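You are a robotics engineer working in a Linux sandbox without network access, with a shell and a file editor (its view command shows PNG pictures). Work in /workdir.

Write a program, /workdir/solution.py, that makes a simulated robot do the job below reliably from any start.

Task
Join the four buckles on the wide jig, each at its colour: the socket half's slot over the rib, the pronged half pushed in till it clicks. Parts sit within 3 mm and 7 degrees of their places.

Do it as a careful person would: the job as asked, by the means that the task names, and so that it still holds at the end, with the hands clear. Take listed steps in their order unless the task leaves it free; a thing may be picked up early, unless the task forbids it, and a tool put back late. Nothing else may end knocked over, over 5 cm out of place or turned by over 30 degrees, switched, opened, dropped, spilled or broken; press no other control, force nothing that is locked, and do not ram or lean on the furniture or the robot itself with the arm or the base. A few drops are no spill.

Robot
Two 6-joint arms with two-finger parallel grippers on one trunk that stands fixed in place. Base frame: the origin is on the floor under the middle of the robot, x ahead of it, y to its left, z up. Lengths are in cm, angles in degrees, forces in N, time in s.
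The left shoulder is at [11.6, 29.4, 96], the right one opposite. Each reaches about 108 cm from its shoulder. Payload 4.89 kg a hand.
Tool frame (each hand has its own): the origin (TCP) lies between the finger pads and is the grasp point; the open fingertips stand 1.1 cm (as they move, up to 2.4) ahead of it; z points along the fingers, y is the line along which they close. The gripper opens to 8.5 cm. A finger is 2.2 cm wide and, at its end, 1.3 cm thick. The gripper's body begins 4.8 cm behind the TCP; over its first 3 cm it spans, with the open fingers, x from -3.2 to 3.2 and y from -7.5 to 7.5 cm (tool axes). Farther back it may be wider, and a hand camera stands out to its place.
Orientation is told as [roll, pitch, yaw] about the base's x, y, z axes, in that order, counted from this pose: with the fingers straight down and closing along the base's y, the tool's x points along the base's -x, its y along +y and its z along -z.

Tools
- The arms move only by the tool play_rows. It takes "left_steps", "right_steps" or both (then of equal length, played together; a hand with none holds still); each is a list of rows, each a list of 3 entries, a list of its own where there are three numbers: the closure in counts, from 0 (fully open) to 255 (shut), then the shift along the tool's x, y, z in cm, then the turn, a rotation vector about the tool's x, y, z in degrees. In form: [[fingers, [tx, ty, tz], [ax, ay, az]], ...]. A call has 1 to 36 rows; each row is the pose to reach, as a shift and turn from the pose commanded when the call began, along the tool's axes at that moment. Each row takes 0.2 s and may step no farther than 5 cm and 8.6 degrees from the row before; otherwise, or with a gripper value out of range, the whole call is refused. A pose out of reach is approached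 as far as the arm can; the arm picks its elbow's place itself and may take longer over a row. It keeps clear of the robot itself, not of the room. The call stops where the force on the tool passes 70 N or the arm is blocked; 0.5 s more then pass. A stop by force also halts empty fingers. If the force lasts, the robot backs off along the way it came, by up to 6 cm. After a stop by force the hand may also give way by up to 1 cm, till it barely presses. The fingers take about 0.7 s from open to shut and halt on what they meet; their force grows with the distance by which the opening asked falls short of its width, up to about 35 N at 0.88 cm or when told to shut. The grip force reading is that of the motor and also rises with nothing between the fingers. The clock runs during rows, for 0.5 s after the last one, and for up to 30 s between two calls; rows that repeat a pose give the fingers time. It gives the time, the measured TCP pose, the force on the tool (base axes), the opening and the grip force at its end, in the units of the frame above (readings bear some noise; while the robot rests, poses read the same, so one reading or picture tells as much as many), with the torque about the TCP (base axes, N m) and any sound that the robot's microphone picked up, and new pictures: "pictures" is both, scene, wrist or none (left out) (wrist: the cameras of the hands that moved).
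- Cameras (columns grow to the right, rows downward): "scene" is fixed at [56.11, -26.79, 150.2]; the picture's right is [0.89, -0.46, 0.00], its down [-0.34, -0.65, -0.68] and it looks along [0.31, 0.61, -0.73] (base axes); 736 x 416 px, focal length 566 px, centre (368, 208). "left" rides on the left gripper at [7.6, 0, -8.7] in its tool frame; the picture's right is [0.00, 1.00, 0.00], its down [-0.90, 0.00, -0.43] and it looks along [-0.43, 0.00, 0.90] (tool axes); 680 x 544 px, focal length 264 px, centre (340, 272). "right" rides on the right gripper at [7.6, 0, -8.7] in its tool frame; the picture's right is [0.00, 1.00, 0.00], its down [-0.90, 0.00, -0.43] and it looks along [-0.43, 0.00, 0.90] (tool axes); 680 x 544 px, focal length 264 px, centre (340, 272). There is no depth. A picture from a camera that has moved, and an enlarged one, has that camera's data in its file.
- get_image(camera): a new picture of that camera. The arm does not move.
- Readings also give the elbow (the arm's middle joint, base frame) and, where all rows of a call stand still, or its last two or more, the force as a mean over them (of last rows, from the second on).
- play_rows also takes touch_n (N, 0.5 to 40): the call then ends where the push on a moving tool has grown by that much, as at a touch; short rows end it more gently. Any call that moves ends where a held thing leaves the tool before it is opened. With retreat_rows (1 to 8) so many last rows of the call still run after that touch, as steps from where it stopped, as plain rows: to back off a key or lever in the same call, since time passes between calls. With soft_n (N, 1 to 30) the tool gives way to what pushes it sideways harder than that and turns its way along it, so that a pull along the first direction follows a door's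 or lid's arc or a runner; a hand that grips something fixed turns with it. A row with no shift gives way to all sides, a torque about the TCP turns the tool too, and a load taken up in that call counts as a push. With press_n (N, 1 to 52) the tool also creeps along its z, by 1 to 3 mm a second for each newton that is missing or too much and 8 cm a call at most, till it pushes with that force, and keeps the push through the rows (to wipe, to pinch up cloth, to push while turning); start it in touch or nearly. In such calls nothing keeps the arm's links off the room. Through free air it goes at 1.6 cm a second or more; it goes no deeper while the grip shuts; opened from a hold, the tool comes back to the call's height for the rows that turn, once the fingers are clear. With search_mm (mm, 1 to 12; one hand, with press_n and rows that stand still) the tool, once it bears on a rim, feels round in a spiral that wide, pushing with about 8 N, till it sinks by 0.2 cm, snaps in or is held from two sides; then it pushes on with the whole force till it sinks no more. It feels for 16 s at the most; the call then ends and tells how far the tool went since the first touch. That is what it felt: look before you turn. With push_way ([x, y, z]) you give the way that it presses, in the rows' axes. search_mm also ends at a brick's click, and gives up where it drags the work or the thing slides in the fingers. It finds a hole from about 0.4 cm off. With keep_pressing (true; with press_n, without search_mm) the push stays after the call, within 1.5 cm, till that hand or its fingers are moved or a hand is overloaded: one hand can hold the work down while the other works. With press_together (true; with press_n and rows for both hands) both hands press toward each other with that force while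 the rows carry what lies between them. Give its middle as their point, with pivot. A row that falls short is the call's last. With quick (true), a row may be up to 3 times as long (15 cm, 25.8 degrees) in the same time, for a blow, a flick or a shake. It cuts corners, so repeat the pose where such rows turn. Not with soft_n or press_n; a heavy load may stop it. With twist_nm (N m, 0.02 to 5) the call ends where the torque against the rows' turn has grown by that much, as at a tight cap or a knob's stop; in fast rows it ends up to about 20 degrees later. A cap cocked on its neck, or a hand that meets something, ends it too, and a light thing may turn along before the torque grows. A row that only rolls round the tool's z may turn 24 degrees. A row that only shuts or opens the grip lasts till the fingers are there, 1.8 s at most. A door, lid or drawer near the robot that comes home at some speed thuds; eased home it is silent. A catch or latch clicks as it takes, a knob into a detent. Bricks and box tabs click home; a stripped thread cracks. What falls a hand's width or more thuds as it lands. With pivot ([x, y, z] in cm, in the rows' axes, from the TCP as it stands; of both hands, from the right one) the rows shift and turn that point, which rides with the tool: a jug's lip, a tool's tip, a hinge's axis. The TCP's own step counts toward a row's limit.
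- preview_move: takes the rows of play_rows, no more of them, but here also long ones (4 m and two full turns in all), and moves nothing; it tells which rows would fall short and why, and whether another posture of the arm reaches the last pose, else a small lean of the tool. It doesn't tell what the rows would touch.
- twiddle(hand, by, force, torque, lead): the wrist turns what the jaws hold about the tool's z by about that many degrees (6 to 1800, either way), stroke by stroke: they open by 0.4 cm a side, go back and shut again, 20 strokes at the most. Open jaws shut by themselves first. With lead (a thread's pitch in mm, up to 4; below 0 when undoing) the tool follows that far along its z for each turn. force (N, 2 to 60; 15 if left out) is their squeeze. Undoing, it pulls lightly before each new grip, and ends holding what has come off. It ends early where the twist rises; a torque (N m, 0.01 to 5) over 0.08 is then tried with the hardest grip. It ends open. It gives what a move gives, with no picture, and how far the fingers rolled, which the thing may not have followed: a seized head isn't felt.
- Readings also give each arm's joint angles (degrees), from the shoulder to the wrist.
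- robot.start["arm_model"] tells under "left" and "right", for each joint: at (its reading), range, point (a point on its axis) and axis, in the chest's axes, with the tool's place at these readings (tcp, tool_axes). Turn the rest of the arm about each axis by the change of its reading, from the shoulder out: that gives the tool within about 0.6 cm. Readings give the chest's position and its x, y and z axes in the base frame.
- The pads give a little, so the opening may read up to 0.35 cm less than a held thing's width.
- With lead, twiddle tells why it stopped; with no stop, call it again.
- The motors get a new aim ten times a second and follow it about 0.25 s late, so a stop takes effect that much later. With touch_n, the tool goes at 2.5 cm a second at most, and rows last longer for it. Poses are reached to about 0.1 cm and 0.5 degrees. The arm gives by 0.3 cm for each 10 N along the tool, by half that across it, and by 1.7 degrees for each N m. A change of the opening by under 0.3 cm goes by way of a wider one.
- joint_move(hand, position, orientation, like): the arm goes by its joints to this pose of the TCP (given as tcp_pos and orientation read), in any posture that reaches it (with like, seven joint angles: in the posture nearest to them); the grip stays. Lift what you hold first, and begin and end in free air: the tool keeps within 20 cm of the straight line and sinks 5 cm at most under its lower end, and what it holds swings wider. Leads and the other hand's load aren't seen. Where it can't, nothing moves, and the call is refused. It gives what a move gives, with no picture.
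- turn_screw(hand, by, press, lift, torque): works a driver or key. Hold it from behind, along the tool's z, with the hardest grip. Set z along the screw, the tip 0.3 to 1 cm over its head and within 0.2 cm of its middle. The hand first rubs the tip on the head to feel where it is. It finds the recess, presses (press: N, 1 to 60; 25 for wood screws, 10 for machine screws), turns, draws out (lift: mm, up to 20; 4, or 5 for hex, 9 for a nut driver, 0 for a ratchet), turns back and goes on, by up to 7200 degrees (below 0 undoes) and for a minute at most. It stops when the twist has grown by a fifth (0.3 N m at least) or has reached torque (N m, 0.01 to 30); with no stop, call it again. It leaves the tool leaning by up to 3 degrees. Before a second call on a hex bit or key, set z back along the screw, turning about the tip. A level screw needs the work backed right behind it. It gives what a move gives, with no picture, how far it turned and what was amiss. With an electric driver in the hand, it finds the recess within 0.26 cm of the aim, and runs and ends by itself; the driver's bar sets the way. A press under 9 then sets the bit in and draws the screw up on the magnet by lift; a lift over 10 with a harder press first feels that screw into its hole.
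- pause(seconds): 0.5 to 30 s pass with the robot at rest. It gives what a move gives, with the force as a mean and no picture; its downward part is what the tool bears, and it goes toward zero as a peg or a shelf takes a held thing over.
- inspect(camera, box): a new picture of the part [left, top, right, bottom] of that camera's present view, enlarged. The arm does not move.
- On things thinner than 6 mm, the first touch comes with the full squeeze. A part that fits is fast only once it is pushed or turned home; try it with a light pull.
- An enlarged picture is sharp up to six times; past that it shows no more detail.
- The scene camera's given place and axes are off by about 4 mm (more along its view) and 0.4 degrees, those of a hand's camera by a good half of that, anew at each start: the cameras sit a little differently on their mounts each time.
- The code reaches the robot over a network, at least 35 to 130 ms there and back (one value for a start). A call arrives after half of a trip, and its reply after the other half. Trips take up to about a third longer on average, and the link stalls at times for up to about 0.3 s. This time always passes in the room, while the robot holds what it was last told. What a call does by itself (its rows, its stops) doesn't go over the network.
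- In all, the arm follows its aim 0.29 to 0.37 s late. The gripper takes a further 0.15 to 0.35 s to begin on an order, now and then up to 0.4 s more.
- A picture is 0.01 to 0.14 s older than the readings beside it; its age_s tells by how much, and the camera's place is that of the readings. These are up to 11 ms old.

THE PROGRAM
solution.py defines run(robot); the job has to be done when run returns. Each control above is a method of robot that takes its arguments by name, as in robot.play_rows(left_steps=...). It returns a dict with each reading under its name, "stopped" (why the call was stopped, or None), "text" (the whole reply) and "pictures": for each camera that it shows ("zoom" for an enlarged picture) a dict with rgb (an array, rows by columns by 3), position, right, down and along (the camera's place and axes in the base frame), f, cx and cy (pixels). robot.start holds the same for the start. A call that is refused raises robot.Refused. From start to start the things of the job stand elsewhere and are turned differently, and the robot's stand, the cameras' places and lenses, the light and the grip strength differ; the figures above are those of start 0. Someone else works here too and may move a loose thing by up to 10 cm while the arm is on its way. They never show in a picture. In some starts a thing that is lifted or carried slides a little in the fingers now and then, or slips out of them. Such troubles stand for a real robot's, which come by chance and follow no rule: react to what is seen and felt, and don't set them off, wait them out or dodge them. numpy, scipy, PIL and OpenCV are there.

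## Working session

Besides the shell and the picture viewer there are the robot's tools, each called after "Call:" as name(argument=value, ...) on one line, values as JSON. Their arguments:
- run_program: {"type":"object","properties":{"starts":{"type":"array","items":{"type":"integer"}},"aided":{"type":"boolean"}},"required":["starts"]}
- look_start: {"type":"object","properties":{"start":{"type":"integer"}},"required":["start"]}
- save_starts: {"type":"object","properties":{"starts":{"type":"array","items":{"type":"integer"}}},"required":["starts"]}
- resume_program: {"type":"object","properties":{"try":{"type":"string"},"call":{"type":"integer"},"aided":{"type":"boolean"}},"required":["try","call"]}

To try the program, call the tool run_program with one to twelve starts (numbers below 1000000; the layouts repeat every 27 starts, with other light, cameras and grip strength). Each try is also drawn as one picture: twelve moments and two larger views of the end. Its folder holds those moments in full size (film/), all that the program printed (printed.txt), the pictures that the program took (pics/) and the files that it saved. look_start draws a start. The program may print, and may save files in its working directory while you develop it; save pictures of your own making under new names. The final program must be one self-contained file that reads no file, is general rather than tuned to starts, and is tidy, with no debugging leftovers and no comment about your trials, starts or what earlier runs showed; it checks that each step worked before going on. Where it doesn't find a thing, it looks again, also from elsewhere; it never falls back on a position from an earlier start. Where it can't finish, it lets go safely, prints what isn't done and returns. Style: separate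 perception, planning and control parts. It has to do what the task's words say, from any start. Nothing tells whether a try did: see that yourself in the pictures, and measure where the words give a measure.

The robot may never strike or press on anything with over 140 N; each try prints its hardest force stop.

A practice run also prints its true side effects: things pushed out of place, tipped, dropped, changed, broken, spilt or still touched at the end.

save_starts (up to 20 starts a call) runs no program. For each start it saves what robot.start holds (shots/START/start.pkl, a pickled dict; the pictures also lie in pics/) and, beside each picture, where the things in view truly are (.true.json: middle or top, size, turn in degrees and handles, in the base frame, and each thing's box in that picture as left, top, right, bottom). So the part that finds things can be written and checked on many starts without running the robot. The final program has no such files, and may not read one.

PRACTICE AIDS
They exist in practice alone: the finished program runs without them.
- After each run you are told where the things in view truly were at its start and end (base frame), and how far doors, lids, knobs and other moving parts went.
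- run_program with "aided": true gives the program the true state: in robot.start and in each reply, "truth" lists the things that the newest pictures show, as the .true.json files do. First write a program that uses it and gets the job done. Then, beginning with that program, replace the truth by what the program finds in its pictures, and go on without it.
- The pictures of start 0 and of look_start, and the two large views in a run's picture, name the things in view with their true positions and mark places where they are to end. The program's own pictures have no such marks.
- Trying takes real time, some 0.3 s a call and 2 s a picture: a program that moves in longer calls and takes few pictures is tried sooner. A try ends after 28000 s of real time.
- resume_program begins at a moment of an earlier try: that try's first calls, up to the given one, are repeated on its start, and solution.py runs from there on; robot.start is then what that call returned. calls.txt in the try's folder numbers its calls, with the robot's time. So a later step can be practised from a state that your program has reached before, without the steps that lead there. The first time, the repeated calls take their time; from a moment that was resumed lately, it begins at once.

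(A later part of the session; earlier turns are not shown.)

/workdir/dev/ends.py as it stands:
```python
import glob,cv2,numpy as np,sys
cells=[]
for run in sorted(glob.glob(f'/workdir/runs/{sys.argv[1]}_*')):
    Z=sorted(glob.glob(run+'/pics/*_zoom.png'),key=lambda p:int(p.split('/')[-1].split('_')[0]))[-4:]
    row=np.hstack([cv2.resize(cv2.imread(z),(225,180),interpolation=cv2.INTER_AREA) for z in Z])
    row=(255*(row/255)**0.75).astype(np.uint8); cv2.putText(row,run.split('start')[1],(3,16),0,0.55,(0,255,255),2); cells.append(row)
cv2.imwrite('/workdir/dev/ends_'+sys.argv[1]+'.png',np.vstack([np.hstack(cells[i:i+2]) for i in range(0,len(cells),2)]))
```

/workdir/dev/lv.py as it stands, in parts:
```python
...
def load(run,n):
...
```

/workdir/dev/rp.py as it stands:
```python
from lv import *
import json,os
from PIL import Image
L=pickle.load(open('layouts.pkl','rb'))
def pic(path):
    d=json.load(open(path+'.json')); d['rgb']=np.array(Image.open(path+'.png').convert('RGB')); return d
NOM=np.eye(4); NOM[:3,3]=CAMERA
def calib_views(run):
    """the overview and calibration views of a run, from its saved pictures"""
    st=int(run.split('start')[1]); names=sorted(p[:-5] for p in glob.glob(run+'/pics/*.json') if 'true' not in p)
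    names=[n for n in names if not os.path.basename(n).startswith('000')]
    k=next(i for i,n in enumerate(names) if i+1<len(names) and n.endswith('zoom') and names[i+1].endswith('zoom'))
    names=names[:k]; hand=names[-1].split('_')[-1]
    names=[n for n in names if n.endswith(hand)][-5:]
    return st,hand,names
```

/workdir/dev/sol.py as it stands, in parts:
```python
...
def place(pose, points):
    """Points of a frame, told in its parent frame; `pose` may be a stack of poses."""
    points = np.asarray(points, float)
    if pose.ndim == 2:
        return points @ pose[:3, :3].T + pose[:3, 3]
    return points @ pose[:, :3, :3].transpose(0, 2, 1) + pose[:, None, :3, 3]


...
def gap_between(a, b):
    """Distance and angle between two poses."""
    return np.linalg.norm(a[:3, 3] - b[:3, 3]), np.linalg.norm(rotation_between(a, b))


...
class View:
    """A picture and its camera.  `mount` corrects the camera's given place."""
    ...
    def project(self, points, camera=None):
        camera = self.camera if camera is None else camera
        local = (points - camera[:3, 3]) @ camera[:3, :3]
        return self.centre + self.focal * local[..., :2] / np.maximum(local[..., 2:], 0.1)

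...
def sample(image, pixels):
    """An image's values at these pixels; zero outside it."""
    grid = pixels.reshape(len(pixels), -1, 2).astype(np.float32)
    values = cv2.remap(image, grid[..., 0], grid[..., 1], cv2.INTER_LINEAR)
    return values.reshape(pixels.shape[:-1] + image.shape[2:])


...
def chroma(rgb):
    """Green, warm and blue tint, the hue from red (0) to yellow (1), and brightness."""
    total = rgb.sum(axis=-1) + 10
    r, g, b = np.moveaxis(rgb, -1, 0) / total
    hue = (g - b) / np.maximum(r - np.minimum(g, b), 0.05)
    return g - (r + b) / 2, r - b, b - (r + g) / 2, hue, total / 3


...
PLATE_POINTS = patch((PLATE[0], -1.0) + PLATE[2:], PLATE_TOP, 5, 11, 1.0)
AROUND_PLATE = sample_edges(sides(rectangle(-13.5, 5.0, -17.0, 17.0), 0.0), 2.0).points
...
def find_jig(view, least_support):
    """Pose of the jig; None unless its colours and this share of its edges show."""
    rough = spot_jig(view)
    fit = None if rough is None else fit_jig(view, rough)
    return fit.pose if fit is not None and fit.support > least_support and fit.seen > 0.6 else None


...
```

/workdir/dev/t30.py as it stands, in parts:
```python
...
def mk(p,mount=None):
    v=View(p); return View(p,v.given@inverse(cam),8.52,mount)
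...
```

View /workdir/dev/ends_024.png

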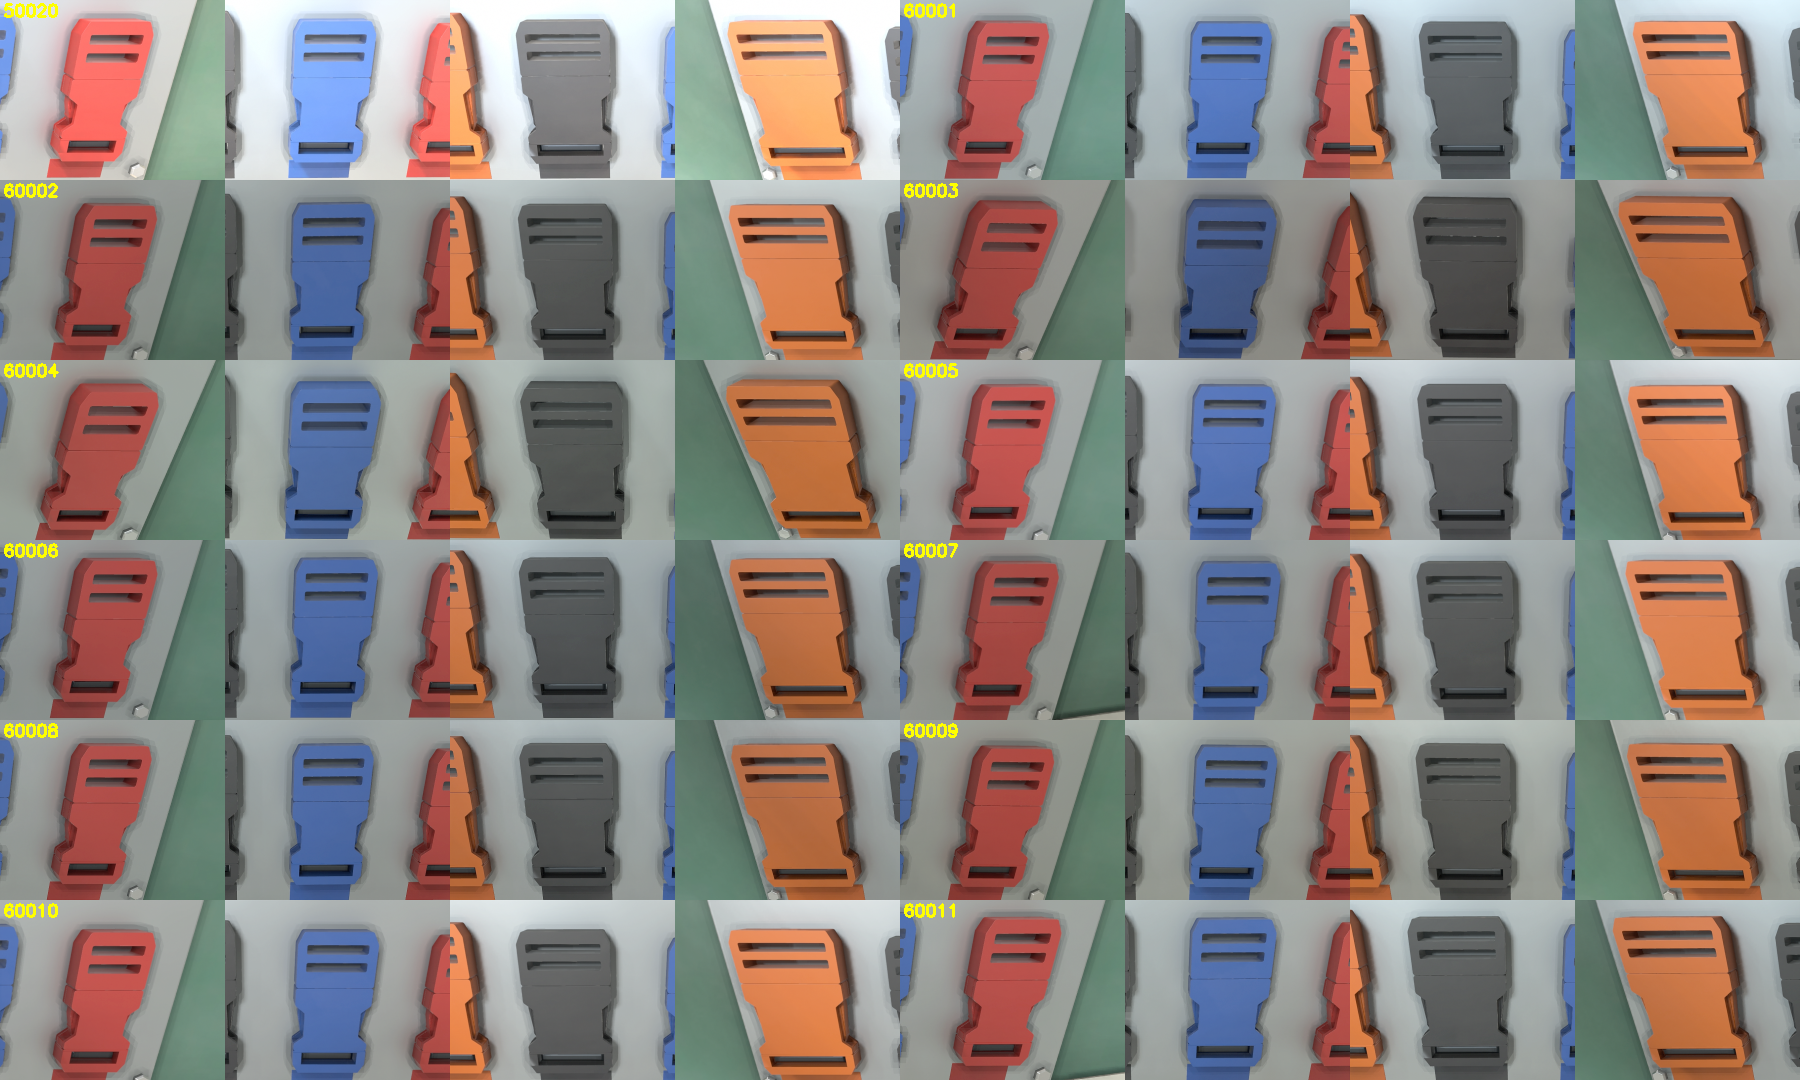

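Call:
run_program(starts=[60012,60013,60014,60015,60016,60017,60018,60019,60020,60021,60022,60023])

```text
start 60012: the program ran to its end; ended at 302 s after 181 calls; force stops 0; side effects: none; picture: runs/025_start60012/film.png
truly, at the start (base frame, cm): buckle socket half middle [79.4, -32.0, 74.6], turned -124.0 degrees; buckle socket half middle [105.5, -20.1, 74.6], turned -125.0 degrees; buckle socket half middle [69.1, -41.3, 74.6], turned -131.0 degrees; buckle socket half middle [83.5, -24.1, 74.6], turned -115.0 degrees; buckle prong half middle [91.5, -19.5, 74.6], turned -132.0 degrees; buckle prong half middle [61.6, -34.4, 74.6], turned -122.0 degrees; buckle prong half middle [81.7, -11.8, 74.6], turned -121.0 degrees; buckle prong half middle [69.0, -25.2, 74.6], turned -120.0 degrees; large lock plunger middle [49.3, -54.5, 76.1], turned -135.0 degrees; large lock spring middle [52.4, -57.6, 75.7], turned -135.0 degrees; large lock shell middle [55.6, -60.9, 76.4], turned -135.0 degrees; large lock plunger middle [44.0, -59.8, 76.1], turned -135.0 degrees; large lock spring middle [47.1, -62.9, 75.7], turned -135.0 degrees; large lock shell middle [50.3, -66.2, 76.4], turned -135.0 degrees; lock parts board middle [47.1, -62.9, 75.6], turned -135.0 degrees; large lock plunger middle [38.7, -65.1, 76.1], turned -135.0 degrees
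truly, at the end (base frame, cm): buckle socket half middle [100.8, -32.5, 75.6], turned -135.0 degrees; buckle socket half middle [96.0, -37.2, 75.6], turned -135.0 degrees; buckle socket half middle [90.7, -42.2, 75.6], turned -135.0 degrees; buckle socket half middle [85.0, -47.6, 75.6], turned -135.0 degrees; buckle prong half middle [99.2, -30.8, 75.6], turned -135.0 degrees; buckle prong half middle [94.3, -35.5, 75.6], turned -135.0 degrees; buckle prong half middle [89.1, -40.5, 75.6], turned -135.0 degrees; buckle prong half middle [83.4, -46.0, 75.6], turned -135.0 degrees; leaflet middle [109.4, -51.8, 87.3], turned -123.0 degrees
All four buckles are joined.

start 60013: the program ran to its end; ended at 312 s after 185 calls; force stops 0; side effects: none; picture: runs/025_start60013/film.png
truly, at the start (base frame, cm): buckle socket half middle [77.4, 22.5, 74.6], turned -96.0 degrees; buckle socket half middle [80.5, 48.0, 74.6], turned -72.0 degrees; buckle socket half middle [80.9, 6.6, 74.6], turned -123.0 degrees; buckle socket half middle [77.1, 34.5, 74.6], turned -83.0 degrees; buckle prong half middle [68.6, 32.0, 74.6], turned -81.0 degrees; buckle prong half middle [80.1, 15.8, 74.6], turned -111.0 degrees; buckle prong half middle [67.9, 39.7, 74.6], turned -62.0 degrees; buckle prong half middle [67.8, 24.7, 74.6], turned -103.0 degrees; large lock plunger middle [73.4, -13.7, 76.1], turned -90.0 degrees; large lock plunger middle [73.4, -21.2, 76.1], turned -90.0 degrees; large lock shell middle [82.4, -13.7, 76.4], turned -90.0 degrees; lock parts board middle [77.8, -21.2, 75.6], turned -90.0 degrees; large lock plunger middle [73.4, -28.7, 76.1], turned -90.0 degrees; large lock shell middle [82.4, -21.2, 76.4], turned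 -90.0 degrees
truly, at the end (base frame, cm): buckle socket half middle [94.3, 38.3, 75.6], turned -90.0 degrees; buckle socket half middle [94.2, 31.5, 75.6], turned -90.0 degrees; buckle socket half middle [94.0, 24.3, 75.6], turned -90.0 degrees; buckle socket half middle [93.8, 16.4, 75.6], turned -90.0 degrees; buckle prong half middle [92.0, 38.3, 75.6], turned -90.0 degrees; buckle prong half middle [91.9, 31.5, 75.6], turned -90.0 degrees; buckle prong half middle [91.7, 24.3, 75.6], turned -90.0 degrees; buckle prong half middle [91.5, 16.4, 75.6], turned -90.0 degrees; large lock plunger middle [73.4, -13.7, 76.1], turned -90.0 degrees; large lock plunger middle [73.4, -21.2, 76.1], turned -90.0 degrees; leaflet middle [114.3, 29.7, 87.3], turned -100.0 degrees
orange pronged half: it is no longer where it was seen
All four buckles are joined.

start 60014: the program ran to its end; ended at 346 s after 190 calls; force stops 0; side effects: none; picture: runs/025_start60014/film.png
truly, at the start (base frame, cm): buckle socket half middle [74.7, -39.1, 74.6], turned -164.0 degrees; buckle socket half middle [89.6, -16.6, 74.6], turned -161.0 degrees; buckle socket half middle [72.9, -51.2, 74.6], turned -154.0 degrees; buckle socket half middle [84.8, -25.0, 74.6], turned -105.0 degrees; buckle prong half middle [82.8, -11.4, 74.6], turned -157.0 degrees; buckle prong half middle [64.8, -32.7, 74.6], turned -154.0 degrees; buckle prong half middle [97.7, -10.9, 74.6], turned -146.0 degrees; buckle prong half middle [72.3, -25.8, 74.6], turned -136.0 degrees; large lock plunger middle [49.3, -54.5, 76.1], turned -135.0 degrees; large lock plunger middle [44.0, -59.8, 76.1], turned -135.0 degrees; large lock shell middle [55.6, -60.9, 76.4], turned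 -135.0 degrees; large lock spring middle [47.1, -62.9, 75.7], turned -135.0 degrees; lock parts board middle [47.1, -62.9, 75.6], turned -135.0 degrees; large lock shell middle [50.3, -66.2, 76.4], turned -135.0 degrees; large lock plunger middle [38.7, -65.1, 76.1], turned -135.0 degrees; large lock spring middle [41.8, -68.2, 75.7], turned -135.0 degrees
truly, at the end (base frame, cm): buckle socket half middle [100.8, -32.5, 75.6], turned -135.0 degrees; buckle socket half middle [96.0, -37.2, 75.6], turned -135.0 degrees; buckle socket half middle [90.7, -42.2, 75.6], turned -135.0 degrees; buckle socket half middle [85.1, -47.5, 75.6], turned -135.0 degrees; buckle prong half middle [99.2, -30.9, 75.6], turned -135.0 degrees; buckle prong half middle [94.3, -35.6, 75.6], turned -135.0 degrees; buckle prong half middle [89.1, -40.6, 75.6], turned -135.0 degrees; buckle prong half middle [83.5, -45.9, 75.6], turned -135.0 degrees
All four buckles are joined.

start 60015: the program ran to its end; ended at 386 s after 208 calls; force stops 0; side effects: none; picture: runs/025_start60015/film.png
truly, at the start (base frame, cm): buckle socket half middle [71.7, -38.5, 74.6], turned -127.0 degrees; buckle socket half middle [95.0, -30.0, 74.6], turned -126.0 degrees; buckle socket half middle [67.7, -45.8, 74.6], turned -110.0 degrees; buckle socket half middle [76.3, -34.2, 74.6], turned -133.0 degrees; buckle prong half middle [86.7, -27.5, 74.6], turned -124.0 degrees; buckle prong half middle [53.1, -43.7, 74.6], turned -120.0 degrees; buckle prong half middle [77.5, -17.6, 74.6], turned -146.0 degrees; buckle prong half middle [65.0, -31.3, 74.6], turned -123.0 degrees; large lock plunger middle [42.2, -61.6, 76.1], turned -135.0 degrees; large lock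 plunger middle [36.9, -66.9, 76.1], turned -135.0 degrees; large lock shell middle [48.6, -68.0, 76.4], turned -135.0 degrees; large lock spring middle [40.0, -70.0, 75.7], turned -135.0 degrees; lock parts board middle [40.0, -70.0, 75.6], turned -135.0 degrees; large lock shell middle [43.3, -73.3, 76.4], turned -135.0 degrees; large lock plunger middle [31.6, -72.2, 76.1], turned -135.0 degrees
truly, at the end (base frame, cm): buckle socket half middle [93.8, -39.5, 75.6], turned -135.0 degrees; buckle socket half middle [88.9, -44.3, 75.6], turned -135.0 degrees; buckle socket half middle [83.6, -49.3, 75.6], turned -135.0 degrees; buckle socket half middle [78.0, -54.6, 75.6], turned -135.0 degrees; buckle prong half middle [92.2, -37.9, 75.6], turned -135.0 degrees; buckle prong half middle [87.2, -42.7, 75.6], turned -135.0 degrees; buckle prong half middle [81.9, -47.7, 75.6], turned -135.0 degrees; buckle prong half middle [76.4, -53.0, 75.6], turned -135.0 degrees
blue socket half: it is no longer where it was seen
blue pronged half: the arm was stopped: stopped in row 12 (right hand): the held thing left the tool; the commanded pose is now the measured one
All four buckles are joined.

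start 60016: the program ran to its end; ended at 367 s after 201 calls; force stops 0; side effects: none; picture: runs/025_start60016/film.png
truly, at the start (base frame, cm): buckle socket half middle [75.2, -35.7, 74.6], turned -124.0 degrees; buckle socket half middle [86.1, -14.8, 74.6], turned -154.0 degrees; buckle socket half middle [69.9, -46.9, 74.6], turned -126.0 degrees; buckle socket half middle [83.2, -24.7, 74.6], turned -151.0 degrees; buckle prong half middle [73.1, -18.5, 74.6], turned -140.0 degrees; buckle prong half middle [62.0, -38.3, 74.6], turned -172.0 degrees; buckle prong half middle [97.9, -15.5, 74.6], turned -141.0 degrees; buckle prong half middle [71.4, -25.9, 74.6], turned -139.0 degrees; large lock shell middle [55.6, -60.9, 76.4], turned -135.0 degrees; large lock plunger middle [49.3, -54.5, 76.1], turned -135.0 degrees; large lock shell middle [50.3, -66.2, 76.4], turned -135.0 degrees; large lock plunger middle [44.0, -59.8, 76.1], turned -135.0 degrees; lock parts board middle [47.1, -62.9, 75.6], turned -135.0 degrees; large lock shell middle [45.0, -71.5, 76.4], turned -135.0 degrees; large lock plunger middle [38.7, -65.1, 76.1], turned -135.0 degrees; large lock spring middle [41.8, -68.2, 75.7], turned -135.0 degrees
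truly, at the end (base frame, cm): buckle socket half middle [100.9, -32.5, 75.6], turned -135.0 degrees; buckle socket half middle [95.9, -37.2, 75.6], turned -135.0 degrees; buckle socket half middle [90.7, -42.1, 75.6], turned -135.0 degrees; buckle socket half middle [85.1, -47.5, 75.6], turned -135.0 degrees; buckle prong half middle [99.2, -30.8, 75.6], turned -135.0 degrees; buckle prong half middle [94.3, -35.6, 75.6], turned -135.0 degrees; buckle prong half middle [89.1, -40.5, 75.6], turned -135.0 degrees; buckle prong half middle [83.5, -45.9, 75.6], turned -135.0 degrees
orange pronged half: it is not between the fingers
All four buckles are joined.

start 60017: the program ran to its end; ended at 350 s after 179 calls; force stops 0; side effects: none; picture: runs/025_start60017/film.png
truly, at the start (base frame, cm): buckle socket half middle [77.8, -31.6, 74.6], turned -118.0 degrees; buckle socket half middle [94.7, -15.5, 74.6], turned -153.0 degrees; buckle socket half middle [71.2, -37.8, 74.6], turned -140.0 degrees; buckle socket half middle [87.7, -25.9, 74.6], turned -157.0 degrees; buckle prong half middle [78.8, -21.7, 74.6], turned -107.0 degrees; buckle prong half middle [62.1, -43.2, 74.6], turned -153.0 degrees; buckle prong half middle [88.7, -8.2, 74.6], turned -123.0 degrees; buckle prong half middle [71.3, -24.8, 74.6], turned -132.0 degrees; large lock plunger middle [49.3, -54.5, 76.1], turned -135.0 degrees; large lock shell middle [55.6, -60.9, 76.4], turned -135.0 degrees; large lock plunger middle [44.0, -59.8, 76.1], turned -135.0 degrees; large lock spring middle [47.1, -62.9, 75.7], turned -135.0 degrees; large lock shell middle [50.3, -66.2, 76.4], turned -135.0 degrees; lock parts board middle [47.1, -62.9, 75.6],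 turned -135.0 degrees; large lock plunger middle [38.7, -65.1, 76.1], turned -135.0 degrees; large lock spring middle [41.8, -68.2, 75.7], turned -135.0 degrees
truly, at the end (base frame, cm): buckle socket half middle [100.8, -32.5, 75.6], turned -135.0 degrees; buckle socket half middle [95.9, -37.2, 75.6], turned -135.0 degrees; buckle socket half middle [90.7, -42.2, 75.6], turned -135.0 degrees; buckle socket half middle [85.0, -47.6, 75.6], turned -135.0 degrees; buckle prong half middle [99.2, -30.9, 75.6], turned -135.0 degrees; buckle prong half middle [94.3, -35.6, 75.6], turned -135.0 degrees; buckle prong half middle [89.1, -40.5, 75.6], turned -135.0 degrees; buckle prong half middle [83.4, -46.0, 75.6], turned -135.0 degrees; leaflet middle [106.1, -54.1, 87.3], turned -129.0 degrees
All four buckles are joined.

start 60018: the program ran to its end; ended at 429 s after 244 calls; force stops 0; side effects: none; picture: runs/025_start60018/film.png
truly, at the start (base frame, cm): buckle socket half middle [79.4, -34.4, 74.6], turned -153.0 degrees; buckle socket half middle [71.4, -37.9, 74.6], turned -134.0 degrees; buckle socket half middle [87.2, -24.4, 74.6], turned -132.0 degrees; buckle prong half middle [88.0, -16.1, 74.6], turned -127.0 degrees; buckle prong half middle [64.9, -42.5, 74.6], turned -104.0 degrees; buckle prong half middle [91.6, -7.9, 74.6], turned -114.0 degrees; buckle prong half middle [74.5, -24.4, 74.6], turned -141.0 degrees; large lock shell middle [55.6, -60.9, 76.4], turned -135.0 degrees; large lock plunger middle [49.3, -54.5, 76.1], turned -135.0 degrees; large lock shell middle [50.3, -66.2, 76.4], turned -135.0 degrees; large lock plunger middle [44.0, -59.8, 76.1], turned -135.0 degrees; lock parts board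 middle [47.1, -62.9, 75.6], turned -135.0 degrees; large lock shell middle [45.0, -71.5, 76.4], turned -135.0 degrees; large lock spring middle [41.8, -68.2, 75.7], turned -135.0 degrees; large lock plunger middle [38.7, -65.1, 76.1], turned -135.0 degrees; leaflet middle [69.8, -85.6, 87.3], turned -135.0 degrees
truly, at the end (base frame, cm): buckle socket half middle [100.8, -32.5, 75.6], turned -135.0 degrees; buckle socket half middle [96.0, -37.2, 75.6], turned -135.0 degrees; buckle socket half middle [90.6, -42.2, 75.6], turned -134.0 degrees; buckle socket half middle [85.1, -47.5, 75.6], turned -135.0 degrees; buckle prong half middle [99.2, -30.9, 75.6], turned -135.0 degrees; buckle prong half middle [94.3, -35.6, 75.6], turned -135.0 degrees; buckle prong half middle [89.0, -40.6, 75.6], turned -134.0 degrees; buckle prong half middle [83.5, -45.9, 75.6], turned -135.0 degrees; leaflet middle [107.0, -53.2, 87.3], turned -124.0 degrees
blue socket half: it is not between the fingers
black pronged half: it is no longer where it was seen
black pronged half: it is not between the fingers
All four buckles are joined.

start 60019: the program ran to its end; ended at 369 s after 206 calls; force stops 0; side effects: none; picture: runs/025_start60019/film.png
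truly, at the start (base frame, cm): buckle socket half middle [68.4, -38.2, 74.6], turned -131.0 degrees; buckle socket half middle [95.5, -28.8, 74.6], turned -100.0 degrees; buckle socket half middle [68.7, -57.1, 74.6], turned -119.0 degrees; buckle socket half middle [76.4, -31.2, 74.6], turned -119.0 degrees; buckle prong half middle [69.9, -25.9, 74.6], turned -169.0 degrees; buckle prong half middle [61.7, -48.5, 74.6], turned -136.0 degrees; buckle prong half middle [93.3, -19.7, 74.6], turned -143.0 degrees; buckle prong half middle [62.5, -31.6, 74.6], turned -147.0 degrees; large lock plunger middle [42.2, -61.6, 76.1], turned -135.0 degrees; large lock shell middle [48.6, -68.0, 76.4], turned -135.0 degrees; large lock plunger middle [36.9, -66.9, 76.1], turned -135.0 degrees; large lock spring middle [40.0, -70.0, 75.7], turned -135.0 degrees; large lock shell middle [43.3, -73.3, 76.4], turned -135.0 degrees; lock parts board middle [40.0, -70.0, 75.6], turned -135.0 degrees; large lock plunger middle [31.6, -72.2, 76.1], turned -135.0 degrees
truly, at the end (base frame, cm): buckle socket half middle [93.7, -39.6, 75.6], turned -135.0 degrees; buckle socket half middle [88.8, -44.3, 75.6], turned -135.0 degrees; buckle socket half middle [83.6, -49.2, 75.6], turned -135.0 degrees; buckle socket half middle [78.0, -54.6, 75.6], turned -135.0 degrees; buckle prong half middle [92.1, -38.0, 75.6], turned -135.0 degrees; buckle prong half middle [87.2, -42.7, 75.6], turned -135.0 degrees; buckle prong half middle [82.0, -47.6, 75.6], turned -135.0 degrees; buckle prong half middle [76.4, -53.0, 75.6], turned -135.0 degrees; leaflet middle [101.5, -56.5, 87.3], turned -144.0 degrees
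black socket half: it is not between the fingers
All four buckles are joined.

start 60020: the program ran to its end; ended at 331 s after 186 calls; force stops 0; side effects: none; picture: runs/025_start60020/film.png
truly, at the start (base frame, cm): buckle socket half middle [72.7, -36.5, 74.6], turned -112.0 degrees; buckle socket half middle [96.9, -14.7, 74.6], turned -127.0 degrees; buckle socket half middle [74.1, -48.8, 74.6], turned -126.0 degrees; buckle socket half middle [83.7, -27.3, 74.6], turned -116.0 degrees; buckle prong half middle [90.3, -21.4, 74.6], turned -128.0 degrees; buckle prong half middle [61.0, -40.8, 74.6], turned -177.0 degrees; buckle prong half middle [90.5, -8.5, 74.6], turned -151.0 degrees; buckle prong half middle [72.5, -26.3, 74.6], turned -129.0 degrees; large lock plunger middle [49.3, -54.5, 76.1], turned -135.0 degrees; large lock spring middle [52.4, -57.6, 75.7], turned -135.0 degrees; large lock plunger middle [44.0, -59.8, 76.1], turned -135.0 degrees; large lock shell middle [55.6, -60.9, 76.4], turned -135.0 degrees; large lock spring middle [47.1, -62.9, 75.7], turned -135.0 degrees; lock parts board middle [47.1, -62.9, 75.6], turned -135.0 degrees; large lock shell middle [50.3, -66.2, 76.4], turned -135.0 degrees; large lock plunger middle [38.7, -65.1, 76.1], turned -135.0 degrees
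truly, at the end (base frame, cm): buckle socket half middle [100.8, -32.5, 75.6], turned -135.0 degrees; buckle socket half middle [95.9, -37.3, 75.6], turned -135.0 degrees; buckle socket half middle [90.7, -42.2, 75.6], turned -135.0 degrees; buckle socket half middle [85.1, -47.5, 75.6], turned -135.0 degrees; buckle prong half middle [99.2, -30.9, 75.6], turned -135.0 degrees; buckle prong half middle [94.3, -35.7, 75.6], turned -135.0 degrees; buckle prong half middle [89.1, -40.5, 75.6], turned -135.0 degrees; buckle prong half middle [83.5, -45.9, 75.6], turned -135.0 degrees; leaflet middle [109.3, -49.4, 87.3], turned -125.0 degrees
All four buckles are joined.

start 60021: the program ran to its end; ended at 369 s after 210 calls; force stops 0; side effects: none; picture: runs/025_start60021/film.png
truly, at the start (base frame, cm): buckle socket half middle [80.4, 24.3, 74.6], turned -75.0 degrees; buckle socket half middle [82.1, 44.1, 74.6], turned -74.0 degrees; buckle socket half middle [86.1, 5.3, 74.6], turned -53.0 degrees; buckle socket half middle [79.9, 32.7, 74.6], turned -113.0 degrees; buckle prong half middle [70.1, 30.8, 74.6], turned -87.0 degrees; buckle prong half middle [80.1, 16.1, 74.6], turned -108.0 degrees; buckle prong half middle [74.4, 51.4, 74.6], turned -85.0 degrees; buckle prong half middle [69.6, 22.7, 74.6], turned -106.0 degrees; large lock plunger middle [73.4, -13.7, 76.1], turned -90.0 degrees; large lock plunger middle [73.4, -21.2, 76.1], turned -90.0 degrees; large lock shell middle [82.4, -13.7, 76.4], turned -90.0 degrees
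truly, at the end (base frame, cm): buckle socket half middle [94.3, 38.2, 75.6], turned -90.0 degrees; buckle socket half middle [94.2, 31.4, 75.6], turned -90.0 degrees; buckle socket half middle [94.0, 24.3, 75.6], turned -90.0 degrees; buckle socket half middle [93.8, 16.5, 75.6], turned -90.0 degrees; buckle prong half middle [92.0, 38.2, 75.6], turned -90.0 degrees; buckle prong half middle [91.9, 31.4, 75.6], turned -90.0 degrees; buckle prong half middle [91.7, 24.3, 75.6], turned -90.0 degrees; buckle prong half middle [91.5, 16.5, 75.6], turned -90.0 degrees; leaflet middle [109.4, 29.4, 87.3], turned -93.0 degrees
orange pronged half: it is not between the fingers
All four buckles are joined.

start 60022: the program ran to its end; ended at 470 s after 221 calls; force stops 0; side effects: none; picture: runs/025_start60022/film.png
truly, at the start (base frame, cm): buckle socket half middle [78.2, -34.2, 74.6], turned -121.0 degrees; buckle socket half middle [101.5, -20.5, 74.6], turned -151.0 degrees; buckle socket half middle [72.7, -48.5, 74.6], turned -164.0 degrees; buckle socket half middle [87.1, -26.8, 74.6], turned -136.0 degrees; buckle prong half middle [78.8, -22.3, 74.6], turned -161.0 degrees; buckle prong half middle [61.5, -33.7, 74.6], turned -170.0 degrees; buckle prong half middle [89.5, -8.1, 74.6], turned -155.0 degrees; buckle prong half middle [67.6, -24.9, 74.6], turned -135.0 degrees; large lock plunger middle [49.3, -54.5, 76.1], turned -135.0 degrees; large lock shell middle [55.6, -60.9, 76.4], turned -135.0 degrees; large lock plunger middle [44.0, -59.8, 76.1], turned -135.0 degrees; large lock spring middle [47.1, -62.9, 75.7], turned -135.0 degrees; large lock shell middle [50.3, -66.2, 76.4], turned -135.0 degrees; lock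 parts board middle [47.1, -62.9, 75.6], turned -135.0 degrees; large lock plunger middle [38.7, -65.1, 76.1], turned -135.0 degrees; large lock spring middle [41.8, -68.2, 75.7], turned -135.0 degrees
truly, at the end (base frame, cm): buckle socket half middle [100.8, -32.5, 75.6], turned -136.0 degrees; buckle socket half middle [95.9, -37.2, 75.6], turned -135.0 degrees; buckle socket half middle [90.6, -42.2, 75.6], turned -134.0 degrees; buckle socket half middle [85.1, -47.5, 75.6], turned -135.0 degrees; buckle prong half middle [99.2, -30.8, 75.6], turned -136.0 degrees; buckle prong half middle [94.3, -35.6, 75.6], turned -135.0 degrees; buckle prong half middle [89.0, -40.6, 75.6], turned -134.0 degrees; buckle prong half middle [83.4, -45.9, 75.6], turned -135.0 degrees
black socket half: it is not between the fingers
black socket half: it is no longer where it was seen
black socket half: the arm was stopped: stopped in row 11 (right hand): the held thing left the tool; the commanded pose is now the measured one
All four buckles are joined.

start 60023: the program ran to its end; ended at 370 s after 177 calls; force stops 0; side effects: none; picture: runs/025_start60023/film.png
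truly, at the start (base frame, cm): buckle socket half middle [76.9, -32.9, 74.6], turned -129.0 degrees; buckle socket half middle [96.7, -25.0, 74.6], turned -121.0 degrees; buckle socket half middle [72.0, -56.6, 74.6], turned -103.0 degrees; buckle socket half middle [82.9, -27.5, 74.6], turned -135.0 degrees; buckle prong half middle [78.6, -21.5, 74.6], turned -128.0 degrees; buckle prong half middle [59.5, -36.2, 74.6], turned -174.0 degrees; buckle prong half middle [92.4, -13.9, 74.6], turned -106.0 degrees; buckle prong half middle [69.9, -27.9, 74.6], turned -167.0 degrees; large lock plunger middle [45.7, -58.1, 76.1], turned -135.0 degrees; large lock shell middle [52.1, -64.4, 76.4], turned -135.0 degrees; large lock plunger middle [40.4, -63.4, 76.1], turned -135.0 degrees; large lock spring middle [43.6, -66.5, 75.7], turned -135.0 degrees; large lock shell middle [46.8, -69.7, 76.4], turned -135.0 degrees; lock parts board middle [43.6, -66.5, 75.6], turned -135.0 degrees; large lock plunger middle [35.1, -68.7, 76.1], turned -135.0 degrees; large lock spring middle [38.3, -71.8, 75.7], turned -135.0 degrees
truly, at the end (base frame, cm): buckle socket half middle [97.3, -36.0, 75.6], turned -135.0 degrees; buckle socket half middle [92.4, -40.8, 75.6], turned -135.0 degrees; buckle socket half middle [87.2, -45.7, 75.6], turned -135.0 degrees; buckle socket half middle [81.5, -51.1, 75.6], turned -135.0 degrees; buckle prong half middle [95.7, -34.4, 75.6], turned -135.0 degrees; buckle prong half middle [90.7, -39.2, 75.6], turned -135.0 degrees; buckle prong half middle [85.6, -44.1, 75.6], turned -135.0 degrees; buckle prong half middle [79.9, -49.5, 75.6], turned -135.0 degrees; leaflet middle [99.5, -56.4, 87.3], turned -141.0 degrees
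black socket half: it is not between the fingers
All four buckles are joined.
```

```bash
cd /workdir; python3 dev/ends.py 025
```

```text
(no output)
```

View /workdir/dev/ends_025.png

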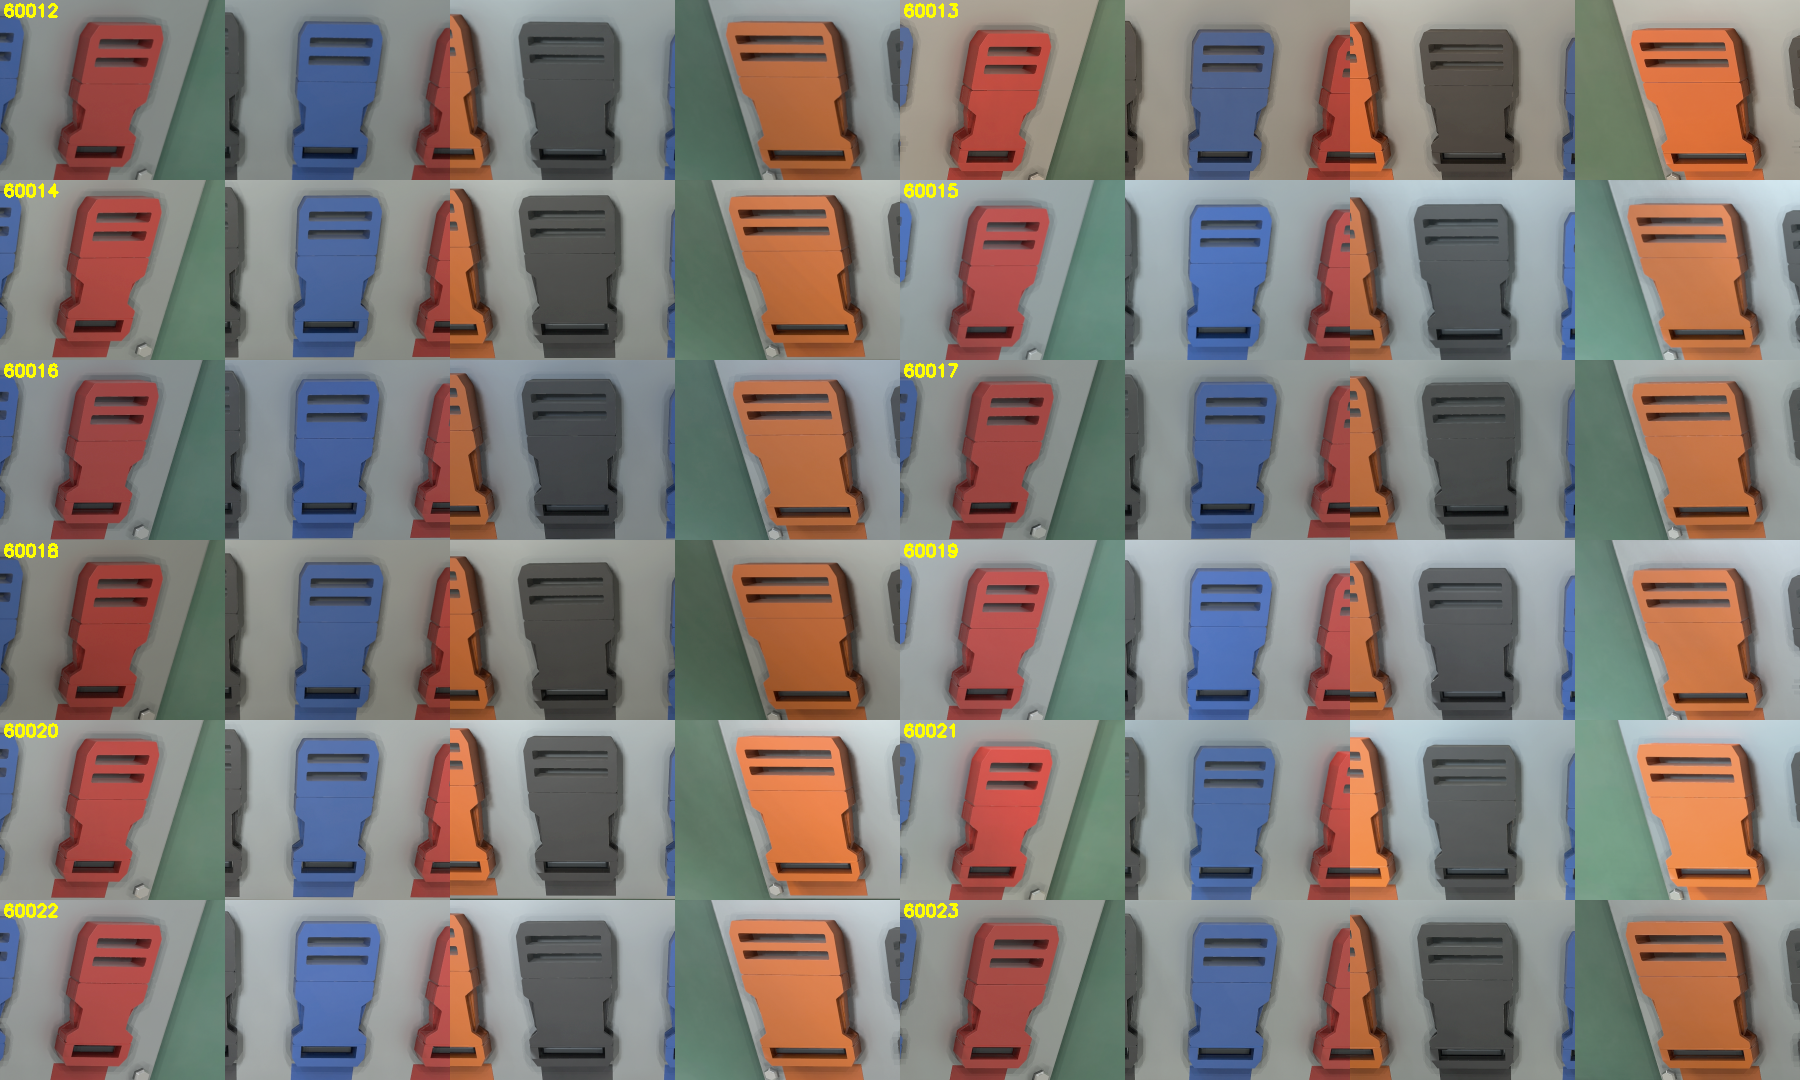

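Call:
save_starts(starts=[70001,70002,70003,70004,70005,70006,70007,70008,70009,70010,70011,70012,70013,70014,70015,70016,70017,70018,70019,70020])

```text
shots/70001: start.pkl, pics/000_scene.true.json, pics/000_right.true.json, pics/000_left.true.json
shots/70002: start.pkl, pics/000_scene.true.json, pics/000_right.true.json, pics/000_left.true.json
shots/70003: start.pkl, pics/000_scene.true.json, pics/000_right.true.json, pics/000_left.true.json
shots/70004: start.pkl, pics/000_scene.true.json, pics/000_right.true.json, pics/000_left.true.json
shots/70005: start.pkl, pics/000_scene.true.json, pics/000_right.true.json, pics/000_left.true.json
shots/70006: start.pkl, pics/000_scene.true.json, pics/000_right.true.json, pics/000_left.true.json
shots/70007: start.pkl, pics/000_scene.true.json, pics/000_right.true.json, pics/000_left.true.json
shots/70008: start.pkl, pics/000_scene.true.json, pics/000_right.true.json, pics/000_left.true.json
shots/70009: start.pkl, pics/000_scene.true.json, pics/000_right.true.json, pics/000_left.true.json
shots/70010: start.pkl, pics/000_scene.true.json, pics/000_right.true.json, pics/000_left.true.json
shots/70011: start.pkl, pics/000_scene.true.json, pics/000_right.true.json, pics/000_left.true.json
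shots/70012: start.pkl, pics/000_scene.true.json, pics/000_right.true.json, pics/000_left.true.json
shots/70013: start.pkl, pics/000_scene.true.json, pics/000_right.true.json, pics/000_left.true.json
shots/70014: start.pkl, pics/000_scene.true.json, pics/000_right.true.json, pics/000_left.true.json
shots/70015: start.pkl, pics/000_scene.true.json, pics/000_right.true.json, pics/000_left.true.json
shots/70016: start.pkl, pics/000_scene.true.json, pics/000_right.true.json, pics/000_left.true.json
shots/70017: start.pkl, pics/000_scene.true.json, pics/000_right.true.json, pics/000_left.true.json
shots/70018: start.pkl, pics/000_scene.true.json, pics/000_right.true.json, pics/000_left.true.json
shots/70019: start.pkl, pics/000_scene.true.json, pics/000_right.true.json, pics/000_left.true.json
shots/70020: start.pkl, pics/000_scene.true.json, pics/000_right.true.json, pics/000_left.true.json
```

```bash
cd /workdir/dev; cat > t34.py <<'E'
# colour cast of the plate in every picture set
from t30 import *
rows=[]
for d in sorted(glob.glob('/workdir/shots/*')+glob.glob('/workdir/runs/02*_*')+glob.glob('/workdir/runs/01[13479]_*')):
    st=int(d.split('start')[1]) if 'start' in d else int(os.path.basename(d)); jig=L[st%27]['jig']
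    names=[d+'/pics/000_scene']
    if 'start' in d:
        try: names.append(calib_views(d)[2][0])
        except StopIteration: pass
    for n in names:
        v=View(pic(n)); px=v.project(place(jig,PLATE_POINTS))
        if (px<2).any() or (px>v.size-2).any(): continue
        c=np.median(sample(v.image,px),0); t=np.median(sample(v.image,v.project(place(jig,AROUND_PLATE))),0)
        g,w,b,_,br=chroma(c); rows.append((st,n[-5:],c.round(),g,w,b,br,chroma(t)[0]))
A=np.array([r[3:] for r in rows]); print(len(rows),'green warm blue bright tablegreen\n',np.percentile(A,[0,1,5,50,95,99,100],axis=0).round(3),A.std(0).round(3))
for k in (4,5): 
    for r in sorted(rows,key=lambda r:-r[k])[:5]: print(r[:3],np.round(r[3:],3))
E
python3 t34.py
```

```text
329 green warm blue bright tablegreen
 [[ 1.00000e-03 -8.90000e-02 -5.30000e-02  7.97000e+01 -4.00000e-03]
 [ 4.00000e-03 -4.80000e-02 -3.50000e-02  8.84040e+01  3.20000e-02]
 [ 5.00000e-03 -3.30000e-02 -2.80000e-02  9.58340e+01  6.80000e-02]
 [ 1.30000e-02 -3.00000e-03 -4.00000e-03  1.19695e+02  8.60000e-02]
 [ 2.00000e-02  2.80000e-02  2.00000e-02  1.50188e+02  9.60000e-02]
 [ 2.30000e-02  4.00000e-02  3.00000e-02  1.83200e+02  1.01000e-01]
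 [ 2.40000e-02  6.60000e-02  5.50000e-02  2.14322e+02  1.05000e-01]] [5.0000e-03 2.0000e-02 1.5000e-02 1.8329e+01 1.2000e-02]
(60013, '_left', array([134., 124., 109.], dtype=float32)) [ 6.00000e-03  6.60000e-02 -5.30000e-02  1.25995e+02  8.30000e-02]
(410, 'scene', array([81., 79., 69.], dtype=float32)) [ 1.40e-02  4.90e-02 -4.40e-02  7.97e+01  8.60e-02]
(50019, 'scene', array([119., 112., 105.], dtype=float32)) [ 1.00000e-03  4.00000e-02 -3.10000e-02  1.15647e+02  7.40000e-02]
(50001, 'right', array([174., 173., 153.], dtype=float32)) [ 1.90000e-02  4.00000e-02 -4.00000e-02  1.69954e+02  9.20000e-02]
(37, 'scene', array([132., 130., 117.], dtype=float32)) [ 1.5000e-02  3.8000e-02 -3.6000e-02  1.2957e+02  8.8000e-02]
(412, 'scene', array([ 95., 119., 126.], dtype=float32)) [ 2.30000e-02 -8.90000e-02  5.50000e-02  1.16843e+02  9.10000e-02]
(50020, 'scene', array([130., 148., 157.], dtype=float32)) [ 1.10000e-02 -6.00000e-02  3.90000e-02  1.48396e+02  7.80000e-02]
(50020, 'scene', array([130., 148., 157.], dtype=float32)) [ 1.10000e-02 -6.00000e-02  3.90000e-02  1.48396e+02  7.80000e-02]
(28, 'scene', array([101., 112., 117.], dtype=float32)) [ 9.00000e-03 -4.70000e-02  3.00000e-02  1.13215e+02  7.70000e-02]
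(2, 'right', array([125., 138., 144.], dtype=float32)) [ 9.00000e-03 -4.60000e-02  3.00000e-02  1.39147e+02  7.90000e-02]
```

```bash
cd /workdir/dev; cat > t35.py <<'E'
# jig finding under simulated colour casts (total plate cast forced to a given value)
from t30 import *
import sol,sys,time
R=pickle.load(open('t30.pkl','rb'))
CASTS=(0,0.07,0.1,0.13,-0.09,-0.13,-0.17)
def job(r):
    out=[]; jig=L[r['st']%27]['jig']
    for kind,n in(('scene',r['run']+'/pics/000_scene'),('over',r['over'])):
        p=pic(n); v=View(p); c=np.median(sample(v.image,v.project(place(jig,PLATE_POINTS))),0); rgb=p['rgb']
        for w in CASTS:
            k=1.5*(w-chroma(c)[1]); p['rgb']=np.clip(rgb*np.array([1+k,1,1-k]),0,255).round()
            v=View(p) if kind=='scene' else mk(p)
            j=sol.find_jig(v,0.78 if kind=='scene' else 0.6)
            out.append((kind,w,r['st'],None if j is None else float(gap_between(j,jig)[0])))
    return out
if __name__=='__main__':
    t=time.time(); A=sum(Pool(2).map(job,R[::3]),[])
    for kind in('scene','over'):
        print(kind,[(w,sum(a[3] is not None and a[3]<3 for a in A if a[:2]==(kind,w)),sum(a[3] is not None and a[3]>=3 for a in A if a[:2]==(kind,w))) for w in CASTS],'of',len(R[::3]))
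    print(time.time()-t)
E
python3 t35.py
```

```text
scene [(0, 26, 0), (0.07, 27, 0), (0.1, 27, 0), (0.13, 0, 0), (-0.09, 26, 0), (-0.13, 25, 0), (-0.17, 0, 0)] of 33
over [(0, 33, 0), (0.07, 33, 0), (0.1, 33, 0), (0.13, 1, 0), (-0.09, 33, 0), (-0.13, 32, 0), (-0.17, 0, 0)] of 33
100.71603274345398
```

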